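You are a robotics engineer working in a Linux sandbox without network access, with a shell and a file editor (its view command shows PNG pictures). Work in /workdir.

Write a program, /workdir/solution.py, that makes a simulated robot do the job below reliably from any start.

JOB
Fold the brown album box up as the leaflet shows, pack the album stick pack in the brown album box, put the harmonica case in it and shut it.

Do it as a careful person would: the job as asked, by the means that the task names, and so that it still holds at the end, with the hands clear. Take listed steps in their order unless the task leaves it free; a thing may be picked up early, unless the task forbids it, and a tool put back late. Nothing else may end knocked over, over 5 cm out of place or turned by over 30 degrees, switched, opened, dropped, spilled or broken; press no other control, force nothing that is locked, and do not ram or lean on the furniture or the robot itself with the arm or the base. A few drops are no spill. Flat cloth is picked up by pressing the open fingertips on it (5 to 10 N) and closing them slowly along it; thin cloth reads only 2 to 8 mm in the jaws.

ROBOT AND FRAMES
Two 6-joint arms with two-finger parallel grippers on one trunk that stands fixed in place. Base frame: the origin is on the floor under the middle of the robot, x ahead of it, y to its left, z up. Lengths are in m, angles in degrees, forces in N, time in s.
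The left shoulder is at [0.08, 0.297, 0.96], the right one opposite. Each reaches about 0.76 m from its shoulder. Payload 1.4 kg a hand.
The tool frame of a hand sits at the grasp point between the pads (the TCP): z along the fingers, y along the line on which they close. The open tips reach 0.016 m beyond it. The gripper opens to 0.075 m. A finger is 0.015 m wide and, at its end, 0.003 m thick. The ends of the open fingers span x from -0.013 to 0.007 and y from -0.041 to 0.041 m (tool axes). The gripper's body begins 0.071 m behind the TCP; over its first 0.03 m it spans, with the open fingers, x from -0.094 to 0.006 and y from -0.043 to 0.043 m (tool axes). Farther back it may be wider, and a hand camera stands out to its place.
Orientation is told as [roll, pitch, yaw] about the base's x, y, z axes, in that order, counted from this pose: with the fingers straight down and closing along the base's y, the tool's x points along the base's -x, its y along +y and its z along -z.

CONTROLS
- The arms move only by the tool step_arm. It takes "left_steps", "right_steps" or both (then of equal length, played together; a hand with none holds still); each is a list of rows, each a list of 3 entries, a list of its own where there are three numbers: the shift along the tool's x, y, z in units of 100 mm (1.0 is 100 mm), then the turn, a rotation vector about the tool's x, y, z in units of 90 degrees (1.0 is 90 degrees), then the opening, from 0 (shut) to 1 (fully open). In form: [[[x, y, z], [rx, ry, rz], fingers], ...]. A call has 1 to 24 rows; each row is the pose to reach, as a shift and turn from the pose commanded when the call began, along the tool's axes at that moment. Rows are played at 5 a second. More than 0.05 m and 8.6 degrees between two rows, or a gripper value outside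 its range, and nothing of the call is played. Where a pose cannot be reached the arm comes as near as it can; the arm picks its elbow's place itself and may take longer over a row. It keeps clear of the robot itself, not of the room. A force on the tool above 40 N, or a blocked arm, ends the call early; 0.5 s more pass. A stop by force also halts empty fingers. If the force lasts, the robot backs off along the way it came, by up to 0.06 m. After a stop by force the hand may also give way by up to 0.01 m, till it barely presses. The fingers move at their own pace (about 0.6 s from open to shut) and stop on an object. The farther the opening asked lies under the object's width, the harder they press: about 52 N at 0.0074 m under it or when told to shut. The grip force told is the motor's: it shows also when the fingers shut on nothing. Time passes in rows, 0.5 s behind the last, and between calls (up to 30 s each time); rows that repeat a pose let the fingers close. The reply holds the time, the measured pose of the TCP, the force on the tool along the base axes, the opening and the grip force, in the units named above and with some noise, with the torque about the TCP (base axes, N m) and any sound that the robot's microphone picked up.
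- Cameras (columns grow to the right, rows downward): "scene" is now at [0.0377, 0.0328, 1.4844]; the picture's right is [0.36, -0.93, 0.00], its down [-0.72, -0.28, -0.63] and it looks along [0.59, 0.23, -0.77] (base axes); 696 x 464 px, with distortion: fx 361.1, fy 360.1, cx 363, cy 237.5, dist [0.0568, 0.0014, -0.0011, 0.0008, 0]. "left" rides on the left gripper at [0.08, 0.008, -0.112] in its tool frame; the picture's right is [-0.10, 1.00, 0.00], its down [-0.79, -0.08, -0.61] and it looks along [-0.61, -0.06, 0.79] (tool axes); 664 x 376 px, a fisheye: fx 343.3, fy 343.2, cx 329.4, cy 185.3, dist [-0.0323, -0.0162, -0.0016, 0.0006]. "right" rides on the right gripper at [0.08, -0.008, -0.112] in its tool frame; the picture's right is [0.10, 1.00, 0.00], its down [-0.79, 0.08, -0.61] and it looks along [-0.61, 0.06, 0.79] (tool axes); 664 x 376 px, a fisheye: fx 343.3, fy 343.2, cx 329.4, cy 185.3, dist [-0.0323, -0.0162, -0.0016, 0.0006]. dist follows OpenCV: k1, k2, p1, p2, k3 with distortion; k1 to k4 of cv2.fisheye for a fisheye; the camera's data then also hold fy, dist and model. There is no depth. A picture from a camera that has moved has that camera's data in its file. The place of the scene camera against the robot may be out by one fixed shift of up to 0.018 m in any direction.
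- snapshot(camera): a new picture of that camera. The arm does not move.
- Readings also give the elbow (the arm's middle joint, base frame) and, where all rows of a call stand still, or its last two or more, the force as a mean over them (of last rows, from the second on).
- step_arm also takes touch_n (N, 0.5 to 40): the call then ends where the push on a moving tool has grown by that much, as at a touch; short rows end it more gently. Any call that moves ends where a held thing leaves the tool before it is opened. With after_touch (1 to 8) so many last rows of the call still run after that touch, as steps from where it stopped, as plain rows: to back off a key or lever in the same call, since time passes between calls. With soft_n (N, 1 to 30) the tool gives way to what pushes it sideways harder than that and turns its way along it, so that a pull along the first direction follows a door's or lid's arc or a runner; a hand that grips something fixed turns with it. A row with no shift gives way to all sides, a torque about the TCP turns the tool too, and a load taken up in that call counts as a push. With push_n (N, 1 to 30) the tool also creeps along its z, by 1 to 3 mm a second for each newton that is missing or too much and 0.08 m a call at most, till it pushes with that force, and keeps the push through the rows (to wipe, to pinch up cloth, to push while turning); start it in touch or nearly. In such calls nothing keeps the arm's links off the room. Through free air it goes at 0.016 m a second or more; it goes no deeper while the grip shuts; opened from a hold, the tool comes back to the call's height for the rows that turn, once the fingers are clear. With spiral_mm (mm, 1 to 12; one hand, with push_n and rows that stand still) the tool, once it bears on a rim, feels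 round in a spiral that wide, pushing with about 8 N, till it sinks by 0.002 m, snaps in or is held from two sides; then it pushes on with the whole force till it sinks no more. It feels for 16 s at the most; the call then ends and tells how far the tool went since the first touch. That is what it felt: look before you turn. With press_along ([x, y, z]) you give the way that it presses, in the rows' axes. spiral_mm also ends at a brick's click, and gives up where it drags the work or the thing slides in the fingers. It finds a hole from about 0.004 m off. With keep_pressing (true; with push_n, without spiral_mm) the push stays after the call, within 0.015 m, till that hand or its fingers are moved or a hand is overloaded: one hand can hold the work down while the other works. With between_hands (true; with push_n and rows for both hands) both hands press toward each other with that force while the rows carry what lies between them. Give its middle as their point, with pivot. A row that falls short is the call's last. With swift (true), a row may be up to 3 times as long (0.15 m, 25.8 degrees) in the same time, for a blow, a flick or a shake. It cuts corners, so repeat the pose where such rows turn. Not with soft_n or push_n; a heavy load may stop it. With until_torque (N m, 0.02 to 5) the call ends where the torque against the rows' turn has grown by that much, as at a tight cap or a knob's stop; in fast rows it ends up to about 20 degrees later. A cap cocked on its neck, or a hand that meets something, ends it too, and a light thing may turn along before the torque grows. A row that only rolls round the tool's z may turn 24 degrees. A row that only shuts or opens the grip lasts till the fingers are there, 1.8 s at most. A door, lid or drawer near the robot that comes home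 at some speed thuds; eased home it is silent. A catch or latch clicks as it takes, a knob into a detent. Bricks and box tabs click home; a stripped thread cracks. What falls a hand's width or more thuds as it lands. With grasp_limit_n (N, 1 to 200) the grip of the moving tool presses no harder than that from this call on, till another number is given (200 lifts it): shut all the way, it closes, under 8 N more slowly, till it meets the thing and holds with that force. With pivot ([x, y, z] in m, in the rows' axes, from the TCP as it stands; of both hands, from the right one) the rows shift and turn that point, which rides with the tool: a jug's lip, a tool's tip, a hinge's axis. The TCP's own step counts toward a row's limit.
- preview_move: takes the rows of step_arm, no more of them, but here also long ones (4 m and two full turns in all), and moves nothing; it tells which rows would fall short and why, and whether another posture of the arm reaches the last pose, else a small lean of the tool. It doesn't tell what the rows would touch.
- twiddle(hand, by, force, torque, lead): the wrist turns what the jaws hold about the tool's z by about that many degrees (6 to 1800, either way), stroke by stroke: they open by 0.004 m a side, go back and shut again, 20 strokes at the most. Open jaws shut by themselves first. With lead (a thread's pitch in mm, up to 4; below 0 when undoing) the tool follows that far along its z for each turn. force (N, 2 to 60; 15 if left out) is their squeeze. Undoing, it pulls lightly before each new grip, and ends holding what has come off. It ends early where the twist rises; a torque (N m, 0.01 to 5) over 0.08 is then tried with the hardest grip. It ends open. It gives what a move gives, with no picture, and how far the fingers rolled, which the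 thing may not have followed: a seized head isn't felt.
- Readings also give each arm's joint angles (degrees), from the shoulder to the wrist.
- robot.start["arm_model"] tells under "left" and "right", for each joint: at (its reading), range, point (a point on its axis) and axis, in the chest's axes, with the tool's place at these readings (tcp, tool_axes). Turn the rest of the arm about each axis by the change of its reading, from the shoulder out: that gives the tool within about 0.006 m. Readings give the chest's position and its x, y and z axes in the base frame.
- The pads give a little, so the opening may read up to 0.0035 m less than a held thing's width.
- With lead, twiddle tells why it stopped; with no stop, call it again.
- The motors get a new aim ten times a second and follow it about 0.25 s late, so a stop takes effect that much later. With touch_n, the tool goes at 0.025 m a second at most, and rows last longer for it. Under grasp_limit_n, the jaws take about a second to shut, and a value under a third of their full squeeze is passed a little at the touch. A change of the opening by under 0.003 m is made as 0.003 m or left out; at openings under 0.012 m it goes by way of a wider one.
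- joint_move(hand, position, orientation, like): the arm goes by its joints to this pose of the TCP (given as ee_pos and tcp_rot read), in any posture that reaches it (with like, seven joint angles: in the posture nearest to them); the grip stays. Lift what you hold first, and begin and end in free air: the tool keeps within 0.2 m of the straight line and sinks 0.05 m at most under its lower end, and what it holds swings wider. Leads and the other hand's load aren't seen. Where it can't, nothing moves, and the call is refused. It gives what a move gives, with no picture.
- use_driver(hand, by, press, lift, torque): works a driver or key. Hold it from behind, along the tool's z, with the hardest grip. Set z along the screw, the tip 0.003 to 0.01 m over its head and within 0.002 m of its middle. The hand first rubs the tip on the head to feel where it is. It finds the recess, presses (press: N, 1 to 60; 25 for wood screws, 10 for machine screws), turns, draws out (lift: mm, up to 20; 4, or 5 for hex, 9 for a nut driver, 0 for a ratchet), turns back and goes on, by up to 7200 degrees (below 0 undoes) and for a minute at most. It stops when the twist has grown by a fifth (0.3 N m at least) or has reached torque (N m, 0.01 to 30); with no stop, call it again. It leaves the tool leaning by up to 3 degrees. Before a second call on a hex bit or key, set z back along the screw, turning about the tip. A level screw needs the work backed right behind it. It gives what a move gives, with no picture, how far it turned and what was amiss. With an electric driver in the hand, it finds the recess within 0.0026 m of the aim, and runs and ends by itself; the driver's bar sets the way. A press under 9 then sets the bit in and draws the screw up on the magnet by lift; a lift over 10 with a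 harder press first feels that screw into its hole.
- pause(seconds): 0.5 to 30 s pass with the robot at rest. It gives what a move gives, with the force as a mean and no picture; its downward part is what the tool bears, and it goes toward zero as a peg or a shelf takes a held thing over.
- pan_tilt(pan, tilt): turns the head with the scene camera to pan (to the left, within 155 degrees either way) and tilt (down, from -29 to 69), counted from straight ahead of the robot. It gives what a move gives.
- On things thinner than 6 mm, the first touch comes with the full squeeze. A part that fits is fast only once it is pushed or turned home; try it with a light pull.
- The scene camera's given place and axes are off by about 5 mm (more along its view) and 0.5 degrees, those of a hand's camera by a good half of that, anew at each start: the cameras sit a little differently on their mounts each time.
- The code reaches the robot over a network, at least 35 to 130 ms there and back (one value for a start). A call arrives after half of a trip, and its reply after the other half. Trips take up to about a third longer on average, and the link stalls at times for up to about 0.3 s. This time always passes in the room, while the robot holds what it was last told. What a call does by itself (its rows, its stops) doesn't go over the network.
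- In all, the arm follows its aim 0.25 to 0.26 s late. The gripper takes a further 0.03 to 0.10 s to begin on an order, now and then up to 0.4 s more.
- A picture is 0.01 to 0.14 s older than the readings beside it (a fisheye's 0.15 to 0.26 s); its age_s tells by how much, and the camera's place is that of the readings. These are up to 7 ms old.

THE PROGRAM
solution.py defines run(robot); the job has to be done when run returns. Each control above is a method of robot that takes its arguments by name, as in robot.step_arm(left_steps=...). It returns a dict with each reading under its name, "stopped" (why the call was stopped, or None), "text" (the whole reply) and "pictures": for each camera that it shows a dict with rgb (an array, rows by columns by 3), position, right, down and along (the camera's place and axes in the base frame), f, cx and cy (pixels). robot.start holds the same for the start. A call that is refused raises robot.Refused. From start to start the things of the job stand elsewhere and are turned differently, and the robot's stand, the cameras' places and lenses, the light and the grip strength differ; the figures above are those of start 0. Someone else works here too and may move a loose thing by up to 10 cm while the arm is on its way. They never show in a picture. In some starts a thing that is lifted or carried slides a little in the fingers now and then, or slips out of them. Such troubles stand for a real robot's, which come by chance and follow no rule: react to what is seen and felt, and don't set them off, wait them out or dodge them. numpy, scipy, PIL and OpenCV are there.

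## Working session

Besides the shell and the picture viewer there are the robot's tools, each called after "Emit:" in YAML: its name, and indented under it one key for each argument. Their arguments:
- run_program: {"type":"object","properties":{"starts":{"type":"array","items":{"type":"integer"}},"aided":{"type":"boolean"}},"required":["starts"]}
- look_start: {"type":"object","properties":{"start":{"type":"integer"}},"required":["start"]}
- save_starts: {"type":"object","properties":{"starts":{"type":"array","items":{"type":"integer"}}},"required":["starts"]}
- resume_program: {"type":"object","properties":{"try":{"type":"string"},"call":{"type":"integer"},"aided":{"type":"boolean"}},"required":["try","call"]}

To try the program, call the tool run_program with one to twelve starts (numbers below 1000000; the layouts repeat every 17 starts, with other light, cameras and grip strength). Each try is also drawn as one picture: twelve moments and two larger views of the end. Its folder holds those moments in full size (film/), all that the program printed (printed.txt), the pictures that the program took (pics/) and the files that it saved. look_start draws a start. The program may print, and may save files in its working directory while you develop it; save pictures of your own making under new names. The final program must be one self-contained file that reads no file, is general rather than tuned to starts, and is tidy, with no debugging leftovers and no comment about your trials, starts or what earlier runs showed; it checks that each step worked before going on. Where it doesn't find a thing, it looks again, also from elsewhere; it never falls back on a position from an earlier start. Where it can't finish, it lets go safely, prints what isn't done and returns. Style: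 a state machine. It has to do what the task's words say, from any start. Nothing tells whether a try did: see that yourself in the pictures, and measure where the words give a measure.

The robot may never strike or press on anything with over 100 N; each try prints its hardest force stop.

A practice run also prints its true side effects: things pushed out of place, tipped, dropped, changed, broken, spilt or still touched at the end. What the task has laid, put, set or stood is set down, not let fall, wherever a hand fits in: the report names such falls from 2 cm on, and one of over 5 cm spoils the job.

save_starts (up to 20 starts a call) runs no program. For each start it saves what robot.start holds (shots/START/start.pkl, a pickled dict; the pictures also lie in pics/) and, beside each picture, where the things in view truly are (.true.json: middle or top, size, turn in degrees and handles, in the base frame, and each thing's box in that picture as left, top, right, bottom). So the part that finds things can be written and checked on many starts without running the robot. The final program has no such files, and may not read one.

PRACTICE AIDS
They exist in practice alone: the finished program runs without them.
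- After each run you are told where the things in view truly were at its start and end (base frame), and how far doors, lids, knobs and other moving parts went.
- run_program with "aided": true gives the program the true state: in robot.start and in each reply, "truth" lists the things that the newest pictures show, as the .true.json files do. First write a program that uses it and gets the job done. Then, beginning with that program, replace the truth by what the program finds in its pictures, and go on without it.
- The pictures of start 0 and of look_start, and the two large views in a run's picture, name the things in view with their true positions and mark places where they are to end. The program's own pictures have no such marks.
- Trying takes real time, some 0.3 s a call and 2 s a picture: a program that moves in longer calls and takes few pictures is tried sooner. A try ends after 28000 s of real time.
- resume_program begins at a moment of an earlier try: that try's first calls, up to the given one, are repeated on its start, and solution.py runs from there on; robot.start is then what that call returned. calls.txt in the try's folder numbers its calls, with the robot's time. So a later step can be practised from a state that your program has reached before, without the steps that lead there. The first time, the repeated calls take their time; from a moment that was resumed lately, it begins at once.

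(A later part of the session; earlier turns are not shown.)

```bash
cd /workdir/runs; for d in 077_start{28,31,32,33,34,35} 078_start{29,33,36,38,42,43}; do echo "--- $d $(sed -n '/== lid 0/,/== tuck 0/p' $d/log.txt | grep ROOM | head -1)"; sed -n '/== lid 0/,/== tuck 0/p' $d/log.txt | grep "hold_down\|lid R\|lift L\|sweep" | grep -v "B(-.,[5-9].) A" | head -8 | sed 's/A([-0-9,]*) //; s/ w0//; s/ g[0-9]*//' | cut -c1-110; done
```

```text
--- 077_start28 ROOM [('l', 1, 0), ('r', -1, 25)] '20') [480.7  60.4  25. ]
423 lid R (6,-80,63)
424 lid R (1,-73,55)
425 lift L B(233,9) th-50
426 lift L B(196,-0) th-50 back=4 flap=54
427 lift L B(194,9) th-50 back=7
428 lift L B(116,151) th-50 back=45 flap=50 lid=12
429 lift L B(58,22) th-50 back=21 lid=38 box(494,56,25)
430 sweep L B(32,52) th-51 back=48
--- 077_start31 ROOM [('l', 1, 10), ('r', -1, 20)] '16') [459.1 -22.9  24.5]
423 lid R (6,-78,62)
424 lid R (3,-75,54) front=90
425 lift L B(233,8) th-50
426 lift L B(216,4) th-51 STOP stopped in row 9 (left hand): the force on the tool passed its limit at 40 N (t
428 lift L B(201,2) th-48 flap=58
429 lift L B(112,145) th-49 back=44 flap=52 lid=13
430 lift L B(62,14) th-48 back=27 lid=34
431 sweep L B(36,45) th-49 back=54 lid=30
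--- 077_start32 ROOM [('l', 1, 10), ('r', -1, 25)] '20') [480.  -97.8  26.6]
449 lid R (1,-79,66)
450 lid R (-2,-71,54)
451 lift L B(235,9) th-50
452 lift L B(198,-0) th-50 flap=56
453 lift L B(194,9) th-49
454 lift L B(116,151) th-50 flap=53 lid=13
455 lift L B(62,33) th-51 flap=63 inner=86 top=93 box(498,-169,22)
481 lid R (10,-83,65)
--- 077_start33 ROOM [('l', 1, 10), ('r', -1, 25)] '13') [499.5   3.2  31. ]
627 lid R (4,-83,62)
628 lid R (2,-77,53)
629 lift L B(233,10) th-50
630 lift L B(221,5) th-50 STOP stopped in row 8 (left hand): the force on the tool passed its limit at 40 N (t
632 lift L B(201,2) th-48 flap=58
633 lift L B(113,145) th-48 back=44 flap=53 lid=13
634 lift L B(62,13) th-48 back=26 lid=35
635 sweep L B(34,44) th-49 back=53 lid=32
--- 077_start34 ROOM [('l', 1, 10), ('r', -1, 25)] '20') [495.9  38.4  28.8]
581 lid R (3,-78,60)
582 lid R (3,-73,53) front=90
583 lift L B(234,9) th-50
584 lift L B(200,0) th-50 flap=57
585 lift L B(200,7) th-49
586 lift L B(115,151) th-50 back=45 flap=55 lid=12
587 lift L B(62,21) th-50 back=32 lid=28
588 sweep L B(34,49) th-50 back=57 lid=24
--- 077_start35 ROOM [('l', 1, 0), ('r', -1, 25)] '20') [499.6  61.5  22.4]
472 lid R (5,-82,63)
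473 lid R (2,-80,55) front=90
474 lift L B(233,9) th-50
475 lift L B(202,-1) th-50
476 lift L B(202,7) th-49
477 lift L B(114,152) th-50 back=45 lid=12
478 lift L B(58,23) th-50 back=30 lid=29
479 sweep L B(31,50) th-50 back=59 lid=23
--- 078_start29 ROOM [('l', 1, 10), ('r', -1, 25)] '14') [481.3  -3.1  28.5]
475 lift L B(233,11) th-50
476 lift L B(228,4) th-50 STOP row 7 (left hand): F at 40 N (the readings are from after the stop); the comman
478 lift L B(200,4) th-48 flap=55 lid=5
479 lift L B(113,146) th-48 back=35 flap=51 lid=25
480 lift L B(62,15) th-49 back=22 lid=41
481 sweep L B(37,44) th-49 back=50 lid=36
483 sweep L B(-14,108) th-43 back=80
484 sweep L B(-29,112) th-44 back=83 lid=39
--- 078_start33 ROOM [('l', 1, 10), ('r', -1, 25)] '8') [500.7   2.2  31.8]
685 hold_down R B(-10,51) th-40
686 lift L B(235,9) th-50
687 lift L B(226,4) th-50 STOP row 7 (left hand): F at 40 N (the readings are from after the stop); the comman
689 lift L B(204,0) th-47 flap=58
690 lift L B(113,144) th-48 back=44 flap=53 lid=13
691 lift L B(63,13) th-48 back=26 lid=34
692 sweep L B(34,44) th-49 back=53 lid=31
694 sweep L B(-17,110) th-44 back=80
--- 078_start36 ROOM [('l', 1, 10), ('r', -1, 25)] '19') [458.  -99.7  23.9]
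473 hold_down R B(-11,51) th-42
474 lift L B(232,6) th-50
475 lift L B(221,7) th-52 STOP row 8 (left hand): F at 40 N (the readings are from after the stop); the comman
477 lift L B(195,4) th-49 flap=57 lid=6
478 lift L B(112,144) th-49 back=34 flap=53 lid=25
479 lift L B(61,14) th-49 back=20 inner=93 lid=39 top=86 box(465,-104,24)
480 sweep L B(38,41) th-48 back=40 lid=35
482 sweep L B(-16,108) th-44 back=76
--- 078_start38 ROOM [('l', 1, 10), ('r', -1, 25)] '20') [481.2 -79.4  27.6]
502 lift L B(232,0) th-51
503 lift L B(227,2) th-53 STOP row 7 (left hand): F at 40 N (the readings are from after the stop); the comman
505 lift L B(210,-2) th-46 flap=58
506 lift L B(110,147) th-49 back=11 flap=54 lid=57
507 lift L B(61,13) th-48 back=5 lid=62
508 sweep L B(44,32) th-46 back=26 lid=82
509 sweep L B(34,37) th-37 back=29 beL=94 beR=98 box(482,-81,30)
510 sweep L B(-14,102) th-43 back=59 beR=93 lid=62
--- 078_start42 ROOM [('l', 1, 10), ('r', -1, 25)] '9') [477.8 -21.6  28.9]
421 hold_down R B(-10,53) th-40 front=90
422 lift L B(234,9) th-50
423 lift L B(219,5) th-50 STOP row 9 (left hand): F at 40 N (the readings are from after the stop); the comman
425 lift L B(200,3) th-48 flap=56 lid=6
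426 lift L B(113,145) th-48 back=34 flap=51 lid=27
427 lift L B(64,12) th-48 back=20 lid=41
428 sweep L B(36,43) th-48 back=52 lid=36
429 sweep L B(1,53) th-45 back=90
--- 078_start43 ROOM [('l', 1, -10), ('r', -1, 25)] '19') [479.9  78.2  23.9]
475 hold_down R B(-14,51) th-41
476 lift L B(233,10) th-50
477 lift L B(196,-0) th-50 back=4 flap=55
478 lift L B(195,9) th-50 back=6 flap=52
479 lift L B(114,152) th-50 back=45 lid=13
480 lift L B(60,24) th-50 back=27 beL=86 inner=92 lid=27 top=87 box(487,74,24)
481 sweep L B(31,54) th-51 back=50
483 sweep L B(-14,122) th-45 back=77
```

```bash
cd /workdir/dev; cat src/50_strokes.py; sed -n 1,75p src/60_plan.py
```

```text
# ---------------------------------------------------------------- strokes that fold the card

WIDE = FULL_OPEN * 1000
LENGTH = {"side": 49.2, "wing": 42.2, "flap": 43.3, "front": 48.9, "back": 48.9}


def on_card(frames, x, y, z):
    """The place of a point that is given in mm from the middle of the box's base."""
    return frames[1][0] + frames[0][0] @ (x, y, z) / 1000


class Straddle:
    """A hand set across a crease; places are (out, up) in mm from the middle of the crease."""

    def __init__(self, frames, crease, along, flip, lean):
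        self.crease, self.along, self.flip = crease, along, flip
        self.length, self.cost = LENGTH[crease.split()[0]], abs(lean) / 3
        _, point, out, _ = PANELS[crease]
        self.out = frames[0][0] @ (*out, 0)
        self.axis = np.cross(self.out, EZ)
        self.origin = on_card(frames, *point, THICK / 2) + self.axis * along / 1000
        self.upright = rot(self.out * lean) @ np.array([-flip * self.axis, flip * self.out, -EZ]).T
        self.corner = -0.0055 * np.sign(self.upright[2, 0].round(2))

    def pose(self, place, aside, tilt, gap, press=0, inward=0, twist=0, squeeze=0):
        """The point of the fingers' end that lies `aside` mm outward of their middle is at `place`."""
        return Pose(self.origin + (self.out * place[0] + EZ * place[1]) / 1000, rot(self.axis * tilt) @ self.upright,
                    gap / 1000, (self.corner, self.flip * aside / 1000, TIP_Z), -EZ * press - self.out * inward,
                    -self.axis * twist, max(gap - squeeze, 0) / 1000)

    def measure(self, arm, aside=0):
        """The place where such a point of the fingers' end is now."""
        at = arm.here(self.pose((0, 0), aside, 0, 0).point).at - self.origin
        return np.array([at @ self.out, at[2]]) * 1000


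class Folder(Straddle):
    """Folds a short panel: the inner finger holds the card down and the outer one works the free edge."""

    PRESS = 17

    def __init__(self, frames, crease, along, flip, lean=0):
        super().__init__(frames, crease, along, flip, lean)
        self.low, self.top = (-4.5, 28) if crease.startswith("side") else (-20, 32)      # the range of the tilt
        R, offset = (part[NAMES.index(PANELS[crease][0])] for part in frames)
        self.afloat = offset + R @ frames[0][0].T @ (self.origin - frames[1][0])     # the crease, when not pressed
        self.slope = np.arcsin((R @ frames[0][0].T @ self.out)[2]) / RAD
        self.cost = min(0.8 * abs(lean) + crease.startswith("side") * abs(along) / 8, 19)

    @property
    def outline(self):
        return [self.vantage(), self.toe((self.length, 55), self.low, 60),
                self.toe((self.length + 8, 0), self.low, 60, press=3), self.heel(24, -2.3, WIDE, press=self.PRESS),
                self.heel(24, self.top - 6, 70, press=self.PRESS), self.heel(38, self.top, 35, press=self.PRESS)]

    def vantage(self):
        return self.pose((-20, 72 + (self.afloat[2] - self.origin[2]) * 1000), 0, 0, WIDE)

    def edge(self, angle):
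        """The lower corner of the panel's free edge."""
        return polar(self.length, angle) + polar(THICK / 2, angle - 90)

    def edge_height(self, angle):
        return (self.afloat[2] - TABLE) * 1000 + self.edge(angle + self.slope)[1]

    def heel(self, depth, tilt, gap, up=0, **loads):
        """The inner finger stands `depth` mm inside the crease."""
        return self.pose((-depth - 3, 1.5 + up), -gap / 2 - 3, tilt, gap, **loads)

    def toe(self, place, tilt, gap, **loads):
        """The outer fingertip is at `place`."""
        return self.pose(place, gap / 2, tilt, gap, **loads)

    def lift(self, arm, angle):
        """Pinches the edge of a panel that lies low against the inner finger, and rocks the hand back on that."""
        reach = self.edge(angle)[0]
        arm.glide(self.toe((reach + 7, 45), -4.5, WIDE), self.toe((reach + 7, 5), -4.5, WIDE))
        arm.glide(self.toe((reach + 7, -1.5), -4.5, WIDE, press=2.5),
                  self.toe((reach - 2, -1.5), -4.5, WIDE, press=2, inward=1), speed=0.02)
        now = self.measure(arm, WIDE / 2)[0]
        self.origin = self.origin + self.out * min(0, now - reach) / 1000
        depth = WIDE - max(now, reach)
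        x, z = self.edge(np.arange(angle, 80.0)) + [[depth + 3], [-1.5]]
        overlap = max(0.0, z[0] + 3)
        spans = np.sqrt(x * x + z * z - overlap ** 2)
        tilts = (np.arctan2(z, x) - np.arctan2(overlap, spans)) / RAD

        def pose(tilt, twist=0.0):
            late = np.clip((tilt - 10) / 18, 0, 1)
            return self.heel(depth, tilt, np.interp(tilt, tilts, spans), press=25 - 7 * late, inward=5 - 4 * late,
                             twist=twist, squeeze=np.interp(tilt, (-2.3, 8, 26), (11, 13, 14)))

        arm.glide(self.heel(depth, -3.5, WIDE, press=3, twist=0.12),
                  self.heel(depth, -2.6, WIDE, press=25, inward=5, twist=0.22))
        arm.glide(pose(-2.6, 0.22), dwell=2, grasp_limit_n=21 if angle < 5 else 16)
        arm.glide(pose(1.5), spin=5)
        arm.glide(pose(6), pose(10), spin=15)
        arm.glide(*[pose(tilt) for tilt in np.linspace(10, self.top, 5)[1:]], spin=25)
        arm.glide(self.heel(depth, self.top, WIDE, press=6), grasp_limit_n=200)
        arm.glide(self.heel(depth, 0, WIDE, press=1), self.heel(depth, 0, WIDE, 50))

    def scooping_tilt(self, angle):
        return float(np.clip(angle + self.slope - 30 + min((self.afloat[2] - self.origin[2]) * 1000, 8), -22, 0))

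    def scoop(self, arm, angle, top=20):
        """Gets the outer finger under the raised edge, closes on the panel and turns it up."""
        height, room, first = (self.afloat[2] - self.origin[2]) * 1000, self.edge_height(angle), self.scooping_tilt(angle)
        self.origin, angle = self.afloat, angle + self.slope
        bite = min((self.length + 4) * sin(angle - first), (room - 1) / cos(first))
        press = 3 if bite * cos(first) > room - 3 else 0

        def pose(a, tilt, spare=0, up=0, **loads):
            sunk = np.clip(self.edge(a)[1] - self.edge(angle)[1], 0, height) - np.interp(a, (65, 100), (0, height + 5))
            gap = (bite * cos(a - tilt) + THICK) / sin(a - tilt)
            return self.toe(self.edge(a) + (spare, -sunk) + polar(up - bite, tilt + 90), tilt, gap + spare, **loads)

        arm.glide(pose(angle, first, 8, 50), pose(angle, first, 8, 8))
        arm.glide(pose(angle, first, 8, press=press), speed=0.03)
        arm.glide(pose(angle, first, press=press), speed=0.02, grasp_limit_n=200)
        for part in np.split(np.linspace(angle, 90 + top, 25)[1:], 4):
            arm.glide(*[pose(a, max(first, a - 90), squeeze=6, press=press * 0.7) for a in part], speed=0.03)
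        rest = self.edge(0.5 * (90 + top))[0]
        back = [self.pose(polar(self.length - bite, 90 + t) + (0, 5), 0, t, 3, squeeze=3) for t in (top / 2, 0, -11)]
        arm.glide(*back, self.toe((rest + 8, 30), -11, 45), self.toe((rest + 12, 64), 0, 55), speed=0.04)

    def iron(self, arm, angle, goal):
        """Folds a half raised panel far over and keeps it there, so that it springs back to upright."""
        depth = min(WIDE - self.edge(angle)[0] - 7, self.length + 6)
        arm.glide(self.heel(depth, -2.3, WIDE, 45), self.heel(depth, -2.3, WIDE, 8))
        arm.glide(self.heel(depth, -2.3, WIDE, press=3), speed=0.02)
        depth = -self.measure(arm, -WIDE / 2 - 3)[0] - 3
        foot = np.array([-depth - 3, 1.5])
        if depth * cos(self.top) < self.length:
            goal = min(goal, 88 + self.top + np.arcsin(depth * cos(self.top) / self.length) / RAD)
        arm.glide(self.heel(depth, -2.3, WIDE, press=self.PRESS),
                  self.heel(depth, -2.3, depth + self.edge(angle)[0] + 3, press=self.PRESS),
                  grasp_limit_n=8 if angle < 70 else 9.5)
        way = []
        for a in np.append(np.arange(angle, goal - 2, 4), goal):
            tilt = np.clip(max((a - angle) * 0.4, (a - 65) * 0.65) - 1, 0, self.top)
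            x, z = self.edge(a) - foot
            span = x * cos(tilt) + z * sin(tilt)
            if a > 90 + tilt:
                tilt = min(tilt, bearing(self.edge(a) * (1 - 9 / self.length) - foot))
                span = ((depth + 3) * sin(a) + 1.5 * cos(a) + 1.5) / sin(a - tilt)
            way.append(self.heel(depth, tilt, span - 3, press=self.PRESS, squeeze=1))
        for k in range(0, len(way), 8):
            arm.glide(*way[k:k + 8])
        arm.rig.call("pause", seconds=6)
        arm.glide(*[self.heel(depth, tilt, gap, press=10) for gap in np.linspace(span - 3, WIDE, 5)[1:]],
                  self.heel(depth, 0, WIDE, press=2), self.heel(depth, 0, WIDE, 66), grasp_limit_n=200)
        return goal


class EarTurner:
    """Takes an ear from above and swings it about its upright crease."""

    def __init__(self, frames, crease, flip, first):
        parent, point, out, _ = PANELS[crease]
        R, offset = (part[NAMES.index(parent)] for part in frames)
        self.out = R @ (*out, 0)
        self.axis = np.cross(self.out, R[:, 2])
        self.up = self.axis * np.sign(self.axis[2])
        self.origin = offset + R @ (np.sign(point[0]) * 127, point[1], THICK / 2) / 1000
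        self.flip, self.first, self.cost = flip, first, first / 4

    @property
    def outline(self):
        return [self.vantage(0), self.pose(85, 30, 45), self.pose(0, 45, 0, self.first)] + [
            self.pose(a, 3) for a in np.linspace(self.first, 156, 5)]

    def vantage(self, angle):
        return self.pose(angle, WIDE, 55, max(angle, self.first))

    def pose(self, angle, gap, up=0, turn=None, squeeze=0, press=0):
        out = rot(self.axis * angle) @ self.out
        x = rot(self.axis * (angle if turn is None else turn)) @ self.out * self.flip
        return Pose(self.origin + (out * (40 + 5 * self.flip) + self.up * up) / 1000,
                    np.array([x, np.cross(-self.up, x), -self.up]).T, gap / 1000, push=-EZ * press,
                    twist=np.cross(self.out * 0.15, EZ * press), aim=max(gap - squeeze, 0) / 1000)

    def swing(self, arm, angle, goal):
        """Swings the ear, and bears on the box's far end meanwhile, lest the box turn along."""
        first = max(angle, self.first)
        arm.glide(self.pose(angle, 40, 35, first), self.pose(angle, 40, 0, first), dwell=1)
        arm.glide(self.pose((angle + first) / 2, 20, 0, first), self.pose(first, 3, squeeze=3),
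                  dwell=2, speed=0.03, grasp_limit_n=200)
        arm.glide(*[self.pose(a, 3, squeeze=3, press=3) for a in np.linspace(first, goal, int((goal - first) / 7.5) + 2)])
        arm.rig.call("pause", seconds=6)
        rest = goal * 0.57
        arm.glide(*[self.pose(a, 3, squeeze=3, press=3) for a in np.linspace(goal, rest, 10)[1:]])
        arm.glide(self.pose(rest, 30), self.pose(rest, 30), self.pose(rest, 30, 45))


class WallHolder:
    """Holds a side wall from above, to slide the box or to pitch it about its back crease."""

    WAYS = ((28, -20), (1, -1), range(-20, 30, 5))

    def __init__(self, frames, side, y, flip, lean):
        R, offset = (part[NAMES.index(side)] for part in frames)
        self.R, self.origin = frames[0][0], frames[1][0]
        self.point = (offset + R @ (np.sign(PANELS[side][1][0]) * 0.125, y / 1000, 0.0015) - self.origin) @ self.R * 1000
        self.axes = rot(-EX * lean) @ np.array([-flip * EY, -flip * EX, -EZ]).T
        self.cost, self.hinge = abs(lean) / 5, HALF_Y

    @property
    def outline(self):
        return [self.pose(0, WIDE, 55), self.pose(0)]

    def pose(self, pitch, gap=3, up=0, press=0):
        hinge, turn = np.array([0, self.hinge, THICK / 2]), rot(-EX * pitch)
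        at = hinge + turn @ (self.point + EZ * up - hinge)
        return Pose(self.origin + self.R @ at / 1000, self.R @ turn @ self.axes, gap / 1000, push=-EZ * press,
                    aim=0 if gap <= 3 else None)

    def take(self, arm):
        arm.glide(self.pose(0, 32, 40), self.pose(0, 32), dwell=1)
        arm.glide(self.pose(0), dwell=4, grasp_limit_n=200)

    def leave(self, arm):
        arm.glide(self.pose(0, 28), dwell=2)
        arm.glide(self.pose(0, 28, 55))


# ---------------------------------------------------------------- where the box must lie and how the hands get there

def hand_balls(p, R, width):
    """Middles and radii of balls that fill the hand at one or many poses; the first two are its fingertips."""
    w = width / 2
    balls = np.array([(x, s * y, z, r) for x, y, z, r in (
        (0, w + 0.002, 0.009, 0.007), (-0.035, w + 0.004, -0.03, 0.012), (-0.07, 0.025, -0.09, 0.03),
        (-0.015, 0.025, -0.09, 0.028)) for s in (1, -1)] + [(0.08, 0, -0.12, 0.032), (-0.044, 0, -0.17, 0.05)])
    return p[..., None, :] + balls[:, :3] @ np.swapaxes(R, -1, -2), balls[:, 3]


def turned(points, angles):
    """The points, turned about the vertical by each of the angles."""
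    c, s = (f(angles).reshape(-1, *[1] * (points.ndim - 1)) for f in (cos, sin))
    x, y, z = np.moveaxis(points, -1, 0)
    return np.stack([c * x - s * y, s * x + c * y, z + 0 * c], -1)


def placed(poses, boxes):
    """The places and axes of the tool at these poses, when they are turned and shifted by each of `boxes`."""
    p = turned(np.array([pose.tcp for pose in poses]), boxes[:, 2]) + boxes[:, None] * (0.001, 0.001, 0)
    return p, np.swapaxes(turned(np.array([pose.R.T for pose in poses]), boxes[:, 2]), -1, -2)


class Site:
    """The table, the leaflet that stands on it and the robot's own platform."""

    AMPLE = 25      # mm or degrees of room, more than which is no better

    def __init__(self, table, leaflet):
        self.table, self.leaflet = table, leaflet

    def clearance(self, points):
        x, y, z = np.moveaxis(self.leaflet.local(points), -1, 0)
        leaflet = np.max([0.451 * z - 0.892 * x, 0.976 * (x - 0.193) + 0.217 * z, abs(y) - 0.21, z - 0.265], 0)
        return np.minimum(leaflet, np.maximum(points[..., 0] - PLATFORM[1][0], points[..., 2] - PLATFORM[1][2]))

    def inside_edge(self, points):
        return (TABLE_SIZE / 2 - abs(self.table.local(points)[..., :2])).min(-1)

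    def footing(self, boxes):
        """How far the box's base is from the table's edge at each of these places."""
        base = turned(rectangle(2 * HALF_X, 2 * HALF_Y) / 1000, boxes[:, 2]) + boxes[:, None] * (0.001, 0.001, 0)
        return self.inside_edge(base).min(1)

    def room(self, hand, poses, boxes=((0, 0, 0),)):
        """The least room that an arm has at these poses, with the box at each of these places."""
        boxes, least = np.array(boxes, float), self.AMPLE
        for pose in poses:
            sent = [pose, pose.but(at=pose.at + pose.push / 250)] if np.linalg.norm(pose.push) > 5 else [pose]
            p, R = placed(sent, boxes)
            middles, radii = hand_balls(p, R, pose.width)
            clear = self.clearance(middles[:, 0]) - radii
            clear[:, 4:] = np.minimum(clear[:, 4:], (middles[:, 0, 4:, 2] - TABLE - radii[4:]) * 2)
            if len(sent) > 1:
                clear = np.minimum(clear, np.maximum(*(middles[:, 1] - PLATFORM[1])[..., ::2].T).T - radii + 0.01)
            if pose.push[2] < 0:
                clear[:, :2] = np.minimum(clear[:, :2], self.inside_edge(middles[:, 0, :2]))
            least = np.minimum(least, np.minimum(joint_room(hand, p, R).min(1), clear.min(1) * 1000))
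        return least


class Role:
    """A hand's part in a step, with all the ways in which it can be played."""

    def __init__(self, hands, kind, *choices):
        frames = CARD.frames((0, 0, 0), {"side L": 85, "side R": 85})
        self.strokes = {((hand, way),): kind(frames, *way) for hand, way in product(hands, product(*choices))}
        self.chart = None

    def ratings(self, site, boxes):
        """For each cast of hands and ways, how well it goes with the box lying at each of these places."""
        rated = {}
```

```bash
cd /workdir/dev; sed -n 1,62p src/20_card.py; sed -n '/== lid 0/,/== tuck 0/p' ../runs/078_start42/log.txt | tail -16 | sed 's/A([-0-9,]*) //; s/ w0//; s/ g[0-9]*//' | cut -c1-110;  sed -n '/== lid 0/,/== check 0/p' ../runs/078_start38/log.txt | tail -22 | sed 's/A([-0-9,]*) //; s/ w0//; s/ g[0-9]*//' | cut -c1-110
```

```text
# ---------------------------------------------------------------- the card

THICK = 3.0
HALF_X, HALF_Y, WALL = 96.6, 81.7, 49.0
SIDES = (("L", -1), ("R", 1))


def cut_pattern():
    """Each panel's parent, a point of its crease, its way out from there and its outline, flat, in mm."""
    def band(x0, y0, x1, y1):
        return [(-x0, y0), (x0, y0), (x1, y1), (-x1, y1)]

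    panels = {
        "base": (None, None, None, band(HALF_X, -HALF_Y, HALF_X, HALF_Y)),
        "front": ("base", (0, -HALF_Y), (0, -1), band(98, -HALF_Y, 98, -132)),
        "top": ("front", (0, -130.6), (0, -1), band(95, -130.6, 95, -137.1)),
        "inner": ("top", (0, -137.1), (0, -1), band(93.9, -137.1, 91.5, -186.1)),
        "back": ("base", (0, HALF_Y), (0, 1), band(HALF_X, HALF_Y, HALF_X, 131.8)),
        "lid": ("back", (0, 130.6), (0, 1), band(93.8, 130.6, 93.8, 285)),
        "flap": ("lid", (0, 283.7), (0, 1), band(88.7, 283.7, 76.5, 327)),
    }
    halves = {
        "tab": ("inner", (0, -186.1), (0, -1), [(37, -186.1), (72, -186.1), (72, -189), (37, -189)]),
        "side": ("base", (HALF_X, 0), (1, 0), [(HALF_X, -78.3), (145.8, -78.3), (145.8, 78.3), (HALF_X, 78.3)]),
        "front ear": ("side", (121, -78.3), (0, -1),
                      [(99, -78.3), (144.2, -78.3), (144.2, -118.5), (134, -139.2), (99, -139.2)]),
        "back ear": ("side", (121, 78.3), (0, 1), [(99, 78.3), (144.2, 78.3), (144.2, 115), (134.4, 135), (99, 135)]),
        "wing": ("lid", (92, 207), (1, 0), [(92, 136.3), (102, 139.4), (111.6, 146.3), (122.8, 160.6),
                                            (134.2, 182), (134.2, 262), (92, 278.9)]),
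    }
    for tag, s in SIDES:
        for name, (parent, crease, out, outline) in halves.items():
            panels[f"{name} {tag}"] = (f"side {tag}" if parent == "side" else parent, (s * crease[0], crease[1]),
                                       (s * out[0], out[1]), [(s * x, y) for x, y in outline])
    return panels


PANELS = cut_pattern()
NAMES = list(PANELS)
CREASES = [name for name in NAMES[1:] if not name.startswith("tab")]


class Card:
    """The blank as hinged slabs, with sample points along their edges."""

    def __init__(self, step=4.0):
        self.planes, rows = [], []
        for i, name in enumerate(NAMES):
            outline = np.array(PANELS[name][3], float)
            planes = [(0, 0, 1, THICK), (0, 0, -1, 0)]
            for a, b in zip(outline, np.roll(outline, -1, 0)):
                t = unit(b - a)
                m = np.array([t[1], -t[0]])
                m *= np.sign(m @ (a - outline.mean(0)))
                planes.append((*m, 0, m @ a))
                count = max(1, int(np.linalg.norm(b - a) / step))
                for k in range(count):
                    p = a + (b - a) * (k + 0.5) / count
                    rows += [(i, *p, z, *t, 0, *m, 0, 0, 0, up) for z, up in ((0, -1), (THICK / 2, 0), (THICK, 1))]
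            self.planes.append(np.array(planes, float))
426 lift L B(113,145) th-48 back=34 flap=51 lid=27
427 lift L B(64,12) th-48 back=20 lid=41
428 sweep L B(36,43) th-48 back=52 lid=36
429 sweep L B(1,53) th-45 back=90
430 sweep L B(-13,107) th-43 back=79
431 sweep L B(-28,111) th-43 back=82 lid=40
432 sweep L B(-41,102) th-44 back=85 lid=48
433 sweep L B(-45,93) th-44 lid=53
434 sweep L B(-42,92) th-33 back=87
435 sweep L B(-42,93) th-33 w75 lid=51
436 settle L B(-44,85) th-44 w67 back=90 lid=54
437 settle L B(-46,80) th-44 w67 lid=59
438 settle L B(-45,78) th-44 w67
439 settle L B(-45,76) th-43 w67 lid=62
440 lid R (-33,-143,87)
== tuck 0 call 440 t=954 back=90 beL=90 beR=90 flap=51 front=89 feL=90 feR=90 inner=95 lid=62 sL=90 sR=89 top=
508 sweep L B(44,32) th-46 back=26 lid=82
509 sweep L B(34,37) th-37 back=29 beL=94 beR=98 box(482,-81,30)
510 sweep L B(-14,102) th-43 back=59 beR=93 lid=62
511 sweep L B(-21,106) th-41 back=61 beL=97 beR=98
512 sweep L B(-24,107) th-41 beL=101 beR=102 wR=89
513 sweep L B(-31,107) th-41 back=64 beL=107 beR=108 box(485,-85,30)
514 sweep L B(-33,106) th-30 beL=112 beR=113 lid=60
515 sweep L B(-37,106) th-31 w74 back=67 beL=116 beR=117 wR=87 box(485,-88,31)
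516 settle L B(-52,99) th-45 w67 back=92 inner=93 sR=92 wR=91 box(487,-92,31)
517 settle L B(-51,99) th-46 w67
518 settle L B(-50,100) th-47 w67
519 settle L B(-52,107) th-49 w73 beL=112 beR=112
520 leave L B(93,96) th-43 w74 back=48 beL=93 beR=92 lid=44
SETBACK ['wrapped', 'lid']
521 let_go L (-13,192,60) w74 R (8,-95,56)
522 let_go R (10,-94,62) w20 box(490,-95,32)
523 let_go R (-10,-113,95) w20
524 let_go L (-17,196,48) w74
525 let_go L (-8,218,90) w74
526 travel L w74
527 travel R w75
== check 0 call 527 t=1150 back=47 beL=93 beR=92 flap=53 front=89 feL=90 feR=90 inner=92 lid=43 sL=92 sR=92 to
```

```bash
cd /workdir/runs; f() { sed 's/A([-0-9,]*) //; s/ w75//; s/ g[0-9]*//' | cut -c1-130; }; sed -n '/== sides 0/,$p' 078_start41/log.txt | grep -v "travel [LR] w[0-9]*$" | tail -62 | f
```

```text
123 lift L B(-14,-0) th1 w63 sL=9
124 lift L B(-14,-0) th10 w62 sL=18
125 lift L B(-11,1) th29 w56 sL=39 box(467,215,-1)
126 lift L B(-9,2) th30 sL=15 box(469,215,-1)
127 lift L B(-16,51) th-0
129 LOOK l ok 0.96 dbox[-2.   4.4  0.7] sL=16/15
== sides 8 call 129 t=254 
ROOM [('l', 'side L', 0, 1, 0)] '15') [467.  219.7  -0.6]
130 scoop L B(22,12) th-14 w36
131 scoop L B(24,6) th-13 w36
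132 scoop L B(29,4) th-12 w28 sL=8 box(465,214,-2)
133 scoop L B(32,15) th-13 w8 sL=21 box(472,213,-2)
134 scoop L B(26,25) th-13 w0 sL=16
135 scoop L B(7,33) th-2 w0
136 scoop L B(-14,32) th20 w0
137 scoop L B(-13,62) th0 w56
139 LOOK l ok 0.96 dbox[-2.8  5.4  0.6] sL=16/16
== sides 9 call 139 t=271 
ROOM [('l', 'side L', 25, 1, 0)] '12') [469.9 218.7  -1.1]
140 scoop L B(21,14) th-14 w36
141 scoop L B(23,6) th-13 w36 sL=13
142 scoop L B(28,4) th-12 w28 sL=8 box(468,213,-2)
143 scoop L B(31,15) th-13 w9 sL=21 box(475,211,-2)
144 scoop L B(24,26) th-13 w0 sL=16 box(479,211,-2)
145 scoop L B(7,33) th-2 w0
146 scoop L B(-14,32) th20 w0
147 scoop L B(-15,61) th0 w56
149 LOOK l ok 0.95 dbox[-1.9  4.5  0.4] sL=14/16
== sides 10 call 149 t=290 
ROOM [('l', 'side L', -25, 1, 0)] '10') [476.9 216.   -1.8]
151 LOOK l ok 0.94 dbox[-2.2  3.7  0.4]
152 lift L B(-19,9) th-4
153 lift L B(-19,1) th-2
154 lift L B(-19,0) th-2
155 lift L B(-16,0) th-2 w64 box(477,212,-2)
156 lift L B(-16,0) th2 w63 sL=22
157 lift L B(-15,0) th11 w61 sL=34
158 lift L B(-11,2) th29 w52 sL=55 box(481,212,-2)
159 lift L B(-11,2) th30 w74 sL=25 box(483,212,-2)
160 lift L B(-20,50) th0
162 LOOK l ok 0.95 dbox[-1.8  3.7  0.5] sL=25/25
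== sides 11 call 162 t=312 
ROOM [('l', 'side L', -25, 1, 0)] '9') [480.8 216.   -1.4]
163 scoop L B(6,11) th-5 w48
164 scoop L B(8,4) th-5 w48 sL=17
165 scoop L B(9,3) th-4 w40 box(481,212,-2)
166 scoop L B(15,19) th-6 w14 sL=25 box(501,211,-1) STOP left-tool
167 scoop L B(15,19) th-6 w14 R (-259,-750,286)
168 scoop L B(16,25) th-5 w3
169 scoop L B(4,28) th-1 w0
170 scoop L B(-10,26) th20 w0
171 scoop L B(-14,63) th-0 w56
173 LOOK l ok 0.90 dbox[-2.   1.9  0.1] sL=25/25
== sides 12 call 173 t=331 
174 ITEM album s [ 394.3 -154.8] 145 true [ 396. -156.  749.] 145
174 ITEM harmo s [ 486.7 -123. ] -93 true [ 489. -124.  751.] 87
PLACE [498.5 213.2  -1. ] -> [460.  240.   -6.9] 4 15 cpu 2
TROUBLE the box is out of reach
175 let_go L (-93,-24,69)
176 let_go L (-93,-24,69)
177 let_go L (-92,-24,109)
END t=342 back=-0 beL=0 beR=-1 flap=0 front=0 feL=0 feR=-1 inner=-0 lid=0 sL=25 sR=81 top=-0 wL=0 wR=0
```

```bash
cd /workdir/runs; f() { sed 's/A([-0-9,]*) //; s/ w75//; s/ g[0-9]*//' | cut -c1-130; }; grep -n "==\|ROOM\|PLACE\|OOR" 078_start40/log.txt | f | tail -50
```

```text
298:PLACE [376.7 282.8  -2.3] -> [400.  280.   -1.1] 3 20 cpu 0
308:ROOM [('l', 'side R', 25, -1, 0)] '20') [397.  280.3  -1.5]
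320:== sides 18 call 276 t=544 
321:ROOM [('l', 'side R', 25, -1, 0)] '23') [385.6 282.3  -2.3]
331:== sides 19 call 286 t=572 
332:== ears 0 call 286 t=572 sL=80 sR=81
335:PLACE [367.8 286.2  -4.1] -> [400.  280.   -1.1] 3 25 cpu 0
345:ROOM [('l', 'front ear L', -1, 0)] '25') [395.1 279.8  -1. ]
357:== ears 1 call 308 t=623 
358:ROOM [('l', 'front ear R', 1, 0)] '16') [393.5 279.8  -0.7]
369:== ears 2 call 319 t=656 
370:PLACE [396.4 273.    0.9] -> [420.  200.  -13.1] 6 25 cpu 1
371:ROOM [('l', 'back ear L', -1, 0)] '25') [396.4 273.    0.9]
382:== ears 3 call 330 t=690 
383:PLACE [390.9 279.4   1.8] -> [420.  200.  -13.1] 6 8 cpu 0
384:ROOM [('l', 'back ear R', 1, 0)] '20') [390.9 279.4   1.8]
395:== ears 4 call 341 t=724 
396:== front 0 call 341 t=724 beL=92 beR=91 feL=85 feR=86 sL=81 sR=81
399:PLACE [394.4 285.9   0.9] -> [420.  200.  -13.1] 7 7 cpu 0
409:PLACE [418.8 199.7 -12.8] -> [420.  200.  -13.1] 2 7 cpu 0
410:ROOM [('l', 'side R', 48, -1, 0), ('r', 35, 1, 25)] '7') [418.8 199.7 -12.8]
445:385 let_go R (-45,-63,58) w42 front=73 feL=88 inner=41 sL=86 top=67 !right hand OOR: row 4 (row 4: the arm would meet the othe
451:== seam 0 call 390 t=819 back=6 beL=92 beR=91 front=72 feL=87 feR=87 inner=41 sL=82 sR=85 top=66
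454:== front 1 call 393 t=821 
457:PLACE [428.6 213.7 -14.4] -> [420.   40.  -19.1] 10 9 cpu 0
467:ROOM [('l', 'side L', 48, -1, 10), ('r', -35, -1, -5)] '8') [416.8  41.2 -18.8]
501:== seam 1 call 436 t=918 
503:== front 2 call 437 t=918 
506:PLACE [412.9  47.1 -17.4] -> [420.   20.  -13.1] 3 8 cpu 0
507:ROOM [('l', 'side L', 48, -1, 10), ('r', -35, -1, -5)] '6') [412.9  47.1 -17.4]
553:== seam 2 call 483 t=1014 
557:== front 3 call 487 t=1021 
560:PLACE [409.9  51.2 -17.5] -> [420.   20.  -13.1] 3 8 cpu 0
561:ROOM [('l', 'side L', 48, -1, 10), ('r', -35, -1, -5)] '4') [409.9  51.2 -17.5]
607:== seam 3 call 533 t=1109 
611:== front 4 call 537 t=1115 
614:PLACE [407.3  54.3 -16.4] -> [420.   20.  -13.1] 3 8 cpu 0
624:ROOM [('l', 'side L', 48, -1, 10), ('r', -35, -1, -5)] '8') [419.   20.  -13.5]
647:570 travel L w0 !left hand OOR: row 12 (row 12: the arm would meet the other arm; short by 0.034 m and 0.0 degrees)
648:571 lock L (-98,-59,186) w0 !left hand OOR: row 1 (row 1: the arm would meet the other arm; short by 0.02 m and 1.0 degrees)
649:572 lock L (-97,-59,185) w0 !left hand OOR: row 1 (row 1: the arm would meet the other arm; short by 0.012 m and 1.0 degrees)
650:573 lock R B(-6,1) th-1 w10 !right hand OOR: row 1 (row 1: the arm would meet the other arm; short by 0.012 m and 2.0 degrees)
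651:574 lock R B(-7,1) th-1 w12 top=92 !right hand OOR: row 1 (row 1: the arm would meet the other arm; short by 0.01 m and 2.0 de
653:576 lock L (-97,-59,185) w0 !left hand OOR: row 1 (row 1: the arm would meet the other arm; short by 0.011 m and 1.0 degrees)
656:579 lock R B(-5,0) th1 w8 box(413,19,-14) !right hand OOR: row 1 (row 1: the arm would meet the other arm; short by 0.009 m an
657:580 lock L (-97,-58,185) w0 !left hand OOR: row 1 (row 1: the arm would meet the other arm; short by 0.014 m and 1.0 degrees)
661:584 lock L (-97,-58,180) w0 !left hand OOR: row 1 (row 1: the arm would meet the other arm; short by 0.01 m and 1.0 degrees)
665:588 lock L (-97,-58,180) w0 !left hand OOR: row 1 (row 1: the arm would meet the other arm; short by 0.022 m and 1.0 degrees)
666:589 lock R B(-8,0) th0 w14 !right hand OOR: row 1 (row 1: the arm would meet the other arm; short by 0.008 m and 1.0 degrees)
667:590 lock R B(-11,0) th1 w27 box(413,22,-14) !right hand OOR: row 1 (row 1: the arm would meet the other arm; short by 0.023 m 
```

```bash
cd /workdir/runs; f() { sed 's/A([-0-9,]*) //; s/ w75//; s/ g[0-9]*//' | cut -c1-130; }; sed -n '410,553p' 078_start40/log.txt | grep -v "travel [LR] w[0-9]*\( g[0-9]*\)\?$" | f
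```

```text
ROOM [('l', 'side R', 48, -1, 0), ('r', 35, 1, 25)] '7') [418.8 199.7 -12.8]
355 LOOK r ok 0.84 dbox[ 0.   0.5 -0.1]
358 LOOK l ok 0.70 dbox[ 1.2  1.3 -0.1]
359 take L (100,48,27) w32
360 take L (99,49,25) w2 sR=90 box(421,200,-13)
361 raise_wall L (101,68,45) w2 back=21 lid=8 box(426,213,-12,t29)
362 raise_wall R B(78,102) th-34 w0
363 raise_wall R B(51,128) th-33 w0 front=6 inner=2 top=3 box(427,218,-13,t29)
364 raise_wall R B(20,150) th-27 w0 front=20 inner=8 sR=91 top=9 box(430,223,-14,t29)
365 raise_wall R B(-7,166) th-18 w0 front=39 feR=88
366 raise_wall L (101,54,26) w2 R B(13,87) th-19 w0 g35 back=6 front=73 lid=-0 box(425,207,-13)
367 raise_wall L (102,54,24) w2
368 raise_wall R B(9,82) th-30 w67 front=83 feL=88 inner=4 top=5 box(424,206,-13)
369 bend_over R B(-8,81) th-31 w67 front=91 feL=91 feR=91 inner=9 top=11
370 bend_over R B(-19,76) th-30 w67 feL=94 feR=102 inner=12 top=27
371 bend_over R B(-28,68) th-30 w67 feL=98 feR=107 top=47
372 roll_down R B(-33,63) th-30 w46 feR=109 top=56
373 roll_down R B(-40,57) th-21 w47 inner=26 sL=84 top=59
374 roll_down R B(-46,51) th-14 w47 feR=105 inner=37
375 roll_down R B(-40,36) th-8 w40 feL=94 feR=94 inner=56 sL=86 top=65
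376 roll_down R B(-33,24) th-4 w33 feL=91 feR=90 sL=88 top=83
377 roll_down R B(-29,26) th-1 w27 front=88 top=90 box(426,207,-13) STOP left-tool
378 roll_down L (103,53,24) w2 R B(-30,23) th-2 w29 g6 front=90
379 roll_down R B(-30,23) th-1 w28
380 roll_down R B(-28,23) th-1 w27 feR=92
381 roll_down R B(-26,22) th-1 w24 inner=60
382 roll_down R B(-24,22) th-1 w23 inner=63
SETBACK ['wrapped', 'front']
383 let_go L (102,54,25) w2 R (-30,-65,26) w22 g4 feR=90 top=93
384 let_go R (-30,-60,29) w42 front=87 inner=50 top=84
385 let_go R (-45,-63,58) w42 front=73 feL=88 inner=41 sL=86 top=67 !right hand OOR: row 4 (row 4: the arm would meet the other ar
386 let_go L (102,54,25) w22 sR=86
387 let_go L (102,56,95) w22 feR=87
389 travel R sL=82 box(431,217,-15)
== seam 0 call 390 t=819 back=6 beL=92 beR=91 front=72 feL=87 feR=87 inner=41 sL=82 sR=85 top=66
391 pan_tilt
393 GUESS s ok 0.99 front=53/72 top=45/66 inner=46/41 back=7/6 [428.6 213.7 -14.4]
== front 1 call 393 t=821 
394 ITEM album s [ 397.5 -164.8] -86 true [ 399. -164.  749.] -86
394 ITEM harmo s [ 551.8 -103.2] -161 true [ 554. -102.  751.] -162
PLACE [428.6 213.7 -14.4] -> [420.   40.  -19.1] 10 9 cpu 0
395 travel L front=52 inner=34 sR=81 top=53
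396 LOOK l ok 0.82 dbox[ 0.6 -1.  -0.5] feL=89/86 top=41/53 inner=48/34 feR=90/87
397 take L (-105,25,25) w32
398 take L (-103,25,24) w2 sL=90 box(426,219,-15)
399 slide_box L (-65,-143,26) w2 box(416,41,-18)
400 leave L (-65,-143,26) w28 sL=82
401 leave L (-64,-142,83) w28
403 LOOK l ok 0.80 dbox[ 1.  -0.2 -0.4] top=39/53 inner=51/34 feR=91/87
ROOM [('l', 'side L', 48, -1, 10), ('r', -35, -1, -5)] '8') [416.8  41.2 -18.8]
406 LOOK r ok 0.90 dbox[ 0.2 -0.9 -0.1] top=41/53 inner=47/34 feR=91/87
409 LOOK l ok 0.81 dbox[-0.  -1.2 -0.4] top=40/53 inner=48/34 feR=91/87
410 take L (-104,46,28) w32
411 take L (-101,45,29) w2 sL=90 box(412,41,-19)
412 roll L (-101,45,28) w2
413 come_up R B(51,65) th-31 w68
414 come_up R B(16,67) th-31 w68
415 roll_down R B(-35,57) th-30 w48 front=80 feR=99 inner=37 top=59
416 roll_down R B(-45,49) th-21 w48 front=89 feL=90 feR=112 sR=86
417 roll_down R B(-46,39) th-13 w47 feR=108 inner=42 sR=91 top=68
418 roll_down R B(-40,22) th-7 w40 feR=89 inner=50 sR=88 top=84
419 roll_down R B(-32,12) th-3 w32 inner=60 top=89
420 roll_down R B(-29,1) th0 w29 inner=63 top=94
421 roll_down R B(-28,1) th0 w27
422 clamp R B(-18,2) th-1 w19 inner=108 top=70 box(414,44,-17) STOP left-tool
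423 clamp L (-100,48,28) w2 R B(-24,1) th-2 w19
424 clamp R B(-12,1) th-1 w9
425 leave L (-100,47,18) w28 top=72 box(412,44,-18)
426 leave L (-101,48,81) w28
428 lock L (-77,-72,56) w0
429 lock L (-80,-73,52) w0
430 lock R B(-7,1) th0 w10 inner=89 top=90 !heard: click, click
431 lock L (-76,-69,109) w0
432 lock R B(-16,2) th0 w28 box(414,47,-18)
433 lock R B(-17,72) th-1 w28
== seam 1 call 436 t=918 
437 GUESS r ok 0.94 front=87/89 top=43/90 inner=47/90 back=5/5 [412.9  47.1 -17.4]
== front 2 call 437 t=918 
438 ITEM album s [ 399.1 -165. ] -86 true [ 399. -164.  749.] -86
438 ITEM harmo s no true [ 554. -102.  751.] -162
PLACE [412.9  47.1 -17.4] -> [420.   20.  -13.1] 3 8 cpu 0
ROOM [('l', 'side L', 48, -1, 10), ('r', -35, -1, -5)] '6') [412.9  47.1 -17.4]
440 LOOK r ok 0.92 dbox[ 0.1 -0.2  0.3] feL=90/90 top=43/90 inner=46/90 feR=90/90
443 LOOK l ok 0.79 dbox[ 0.2 -2.  -0.5] top=54/90 inner=35/90
444 take L (-101,46,28) w32
445 take L (-101,47,27) w2 box(410,48,-18)
446 roll L (-101,46,26) w2
447 come_up R B(51,65) th-31 w68
448 come_up R B(14,67) th-32 w68
449 roll_down R B(-42,56) th-31 w47
450 roll_down R B(-43,39) th-20 w47
451 roll_down R B(-47,27) th-12 w47
452 roll_down R B(-41,14) th-7 w40
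453 roll_down R B(-34,2) th-2 w33
454 roll_down R B(-31,0) th0 w31
455 roll_down R B(-30,0) th0 w28
456 clamp R B(-22,1) th-1 w19
457 clamp R B(-12,1) th-1 w8 inner=92 box(410,50,-18)
458 leave L (-105,47,21) w28
459 leave L (-103,46,79) w28
461 lock L (-78,-73,59) w0
462 lock L (-81,-75,52) w0
463 lock R B(-8,1) th0 w10 inner=89
464 lock R B(-8,1) th1 w13
465 lock R B(-7,1) th0 w8
466 lock L (-81,-74,52) w0
467 lock R B(-9,1) th0 w11 inner=87 top=92
468 lock R B(-9,1) th0 w13
469 lock R B(-8,1) th0 w8
470 lock L (-81,-74,51) w0
471 lock R B(-8,1) th0 w9 top=95
472 lock R B(-10,1) th0 w13
473 lock R B(-9,1) th-0 w8
474 lock L (-81,-74,51) w0
475 lock R B(-9,1) th0 w10
476 lock R B(-10,1) th0 w13
477 lock R B(-8,1) th0 w8
478 lock L (-77,-73,111) w0
479 lock R B(-17,2) th0 w28 box(410,53,-17)
480 lock R B(-18,70) th-0 w28
== seam 2 call 483 t=1014 
```

```bash
cd /workdir/runs; f() { sed 's/A([-0-9,]*) //; s/ w75//; s/ g[0-9]*//; s/(the readings.*one//' | cut -c1-130; }; sed -n '/== sides 0/,$p' 078_start41/log.txt | grep -v "travel [LR] w[0-9]*$" | head -n -62 | tail -50 | f; echo; sed -n '/== sides 0/,/== ears 0/p' 078_start40/log.txt | grep "==\|ROOM\|LOOK.*=" | f | awk '/^==/{printf "\n"; next} {printf "%s ", $0}' | sed 's/ROOM//; s/LOOK . ok//g; s/dbox\[[^]]*\]//g'
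```

```text
ROOM [('l', 'side R', 0, 1, -10)] '19') [398.3 159.8  15.6]
74 iron L B(-35,7) th-2
75 iron L B(-34,-1) th-2
76 iron L B(-33,-1) th-2 w69 box(399,158,15)
77 iron L B(-30,-0) th11 w50 sR=78
78 iron L B(-29,1) th29 w34 sR=110
79 iron L B(-25,1) th30 w21 sR=123
81 iron L B(-33,64) th0 sR=72 box(397,158,15)
83 LOOK l ok 0.86 dbox[1.2 0.6 0.5] sR=72/72
== sides 5 call 83 t=160 
ROOM [('l', 'side R', 0, 1, -10)] '19') [398.2 158.6  15.5]
84 iron L B(-51,8) th-2
85 iron L B(-51,-0) th-2
86 iron L B(-50,-1) th-2 w72
87 iron L B(-49,1) th22 w58 sR=98
88 iron L B(-48,0) th29 w39 sR=125
89 iron L B(-41,3) th30 w24 beR=-3 feR=-3 sR=137 box(394,158,15)
90 pause beR=-6 feR=-6
91 iron L B(-49,64) th0 beR=-1 feR=-1 sR=82 box(390,157,15)
93 LOOK l ok 0.81 dbox[-0.1  2.1  0.5] sR=82/82
== sides 6 call 93 t=184 
94 ITEM album s [ 396.6 -156.6] 145 true [ 396. -156.  749.] 145
94 ITEM harmo s [ 489.  -125.1] -94 true [ 489. -124.  751.] 87
PLACE [389.6 159.1  15.1] -> [460.  220.   -0.9] 7 16 cpu 9
96 LOOK l ok 0.87 dbox[1.  1.6 0.3]
97 take L (103,-18,29) w32
98 take L (102,-19,28) w2 sR=90 box(395,158,14)
99 slide_box L (173,-7,28) w2 box(463,215,-1)
100 leave L (173,-7,28) w28 sR=82
101 leave L (176,-7,83) w28
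103 LOOK l ok 0.89 dbox[-1.2  3.3  0.4]
ROOM [('l', 'side L', 0, 1, 0)] '16') [461.9 217.9  -0.9]
106 LOOK l ok 0.97 dbox[-0.8  3.3  0.5]
107 lift L B(-20,8) th-5
108 lift L B(-18,1) th-3
109 lift L B(-17,-0) th-2
110 lift L B(-17,1) th-2 w72 STOP row 2 (left hand): F at 40 N  l F[-0.1, -0.5, 0.9] M[-0.03, 0.03, 0.0] q[ -8.8  23.9 133.1  20.1
111 lift R (-247,-749,285)
112 lift L B(-11,-0) th1 w60 sL=5
113 lift L B(-10,0) th10 w59 sL=16
114 lift L B(-9,1) th29 w53 sL=4 box(465,215,-1)
115 lift L B(-8,2) th30
116 lift L B(-17,48) th0
118 LOOK l ok 0.94 dbox[-0.9  3.2  0.5] sL=6/4
== sides 7 call 118 t=234 
ROOM [('l', 'side L', 0, 1, 0)] '15') [464.2 217.9  -0.8]
119 lift L B(-16,9) th-4
120 lift L B(-16,1) th-2 box(467,215,-1)
121 lift L B(-16,-0) th-2
122 lift L B(-14,-0) th-2 w63 box(465,215,-1)


 [('l', 'side L', 25, 1, 0)] '10') [453.6 149.   -7.1] 35  0.96  sL=6/6 
 [('l', 'side L', 25, 1, 0)] '9') [452.7 150.   -7.6] 46  0.94  sL=17/20 
 [('l', 'side L', 25, 1, 0)] '11') [455.7 150.1  -8. ] 56  0.97  sL=51/52 
 [('l', 'side L', 0, 1, 0)] '10') [468.1 144.5  -8.1] 69  0.92  sL=69/70 
 [('l', 'side L', 0, 1, 0)] '10') [468.4 146.6  -8. ] 79  0.88  sL=79/80 
 [('l', 'side L', 0, 1, 0)] '11') [465.4 145.9  -8.3] 89  0.81  sL=82/80 
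 [('l', 'side R', 0, -1, 0)] '21') [399.2 218.4  -1.6] 114  0.93  sR=1/0 
 [('l', 'side R', -25, -1, 0)] '20') [398.  218.1  -1.6] 125  0.95  sR=1/0 
 [('l', 'side R', 0, 1, 0)] '20') [392.6 219.1  -1.9] 139  0.73  sL=76/80 sR=0/2 
 [('l', 'side L', 25, 1, 0)] '13') [436.  281.6 -25.4] 160  0.91  sL=80/81 
 [('l', 'side R', 25, 1, 0)] '15') [441.4 279.3 -25.3] 175  0.91  sR=5/4 
 [('l', 'side R', 25, 1, 0)] '13') [434.8 284.  -26.7] 186  0.92  sR=5/4 
 [('l', 'side R', 0, -1, 20)] '13') [431.4 286.2 -27.4] 200  0.95  sR=10/9 
 [('l', 'side R', 0, -1, 10)] '14') [426.2 287.9 -27.4] 211  0.94  sR=15/14 
 [('l', 'side R', 0, -1, 10)] '18') [414.8 293.8 -27.8] 222  0.94  sR=20/20 
 [('l', 'side R', 25, -1, 0)] '20') [397.5 281.7  -1.1] 244  0.90  sR=52/53 
 [('l', 'side R', 25, -1, 0)] '22') [387.6 280.3  -1.6] 254  0.84  sR=67/69 
 [('l', 'side R', 25, -1, 0)] '20') [397.  280.3  -1.5] 276  0.80  sR=79/80 
 [('l', 'side R', 25, -1, 0)] '23') [385.6 282.3  -2.3] 286  0.80  sR=80/81 
```

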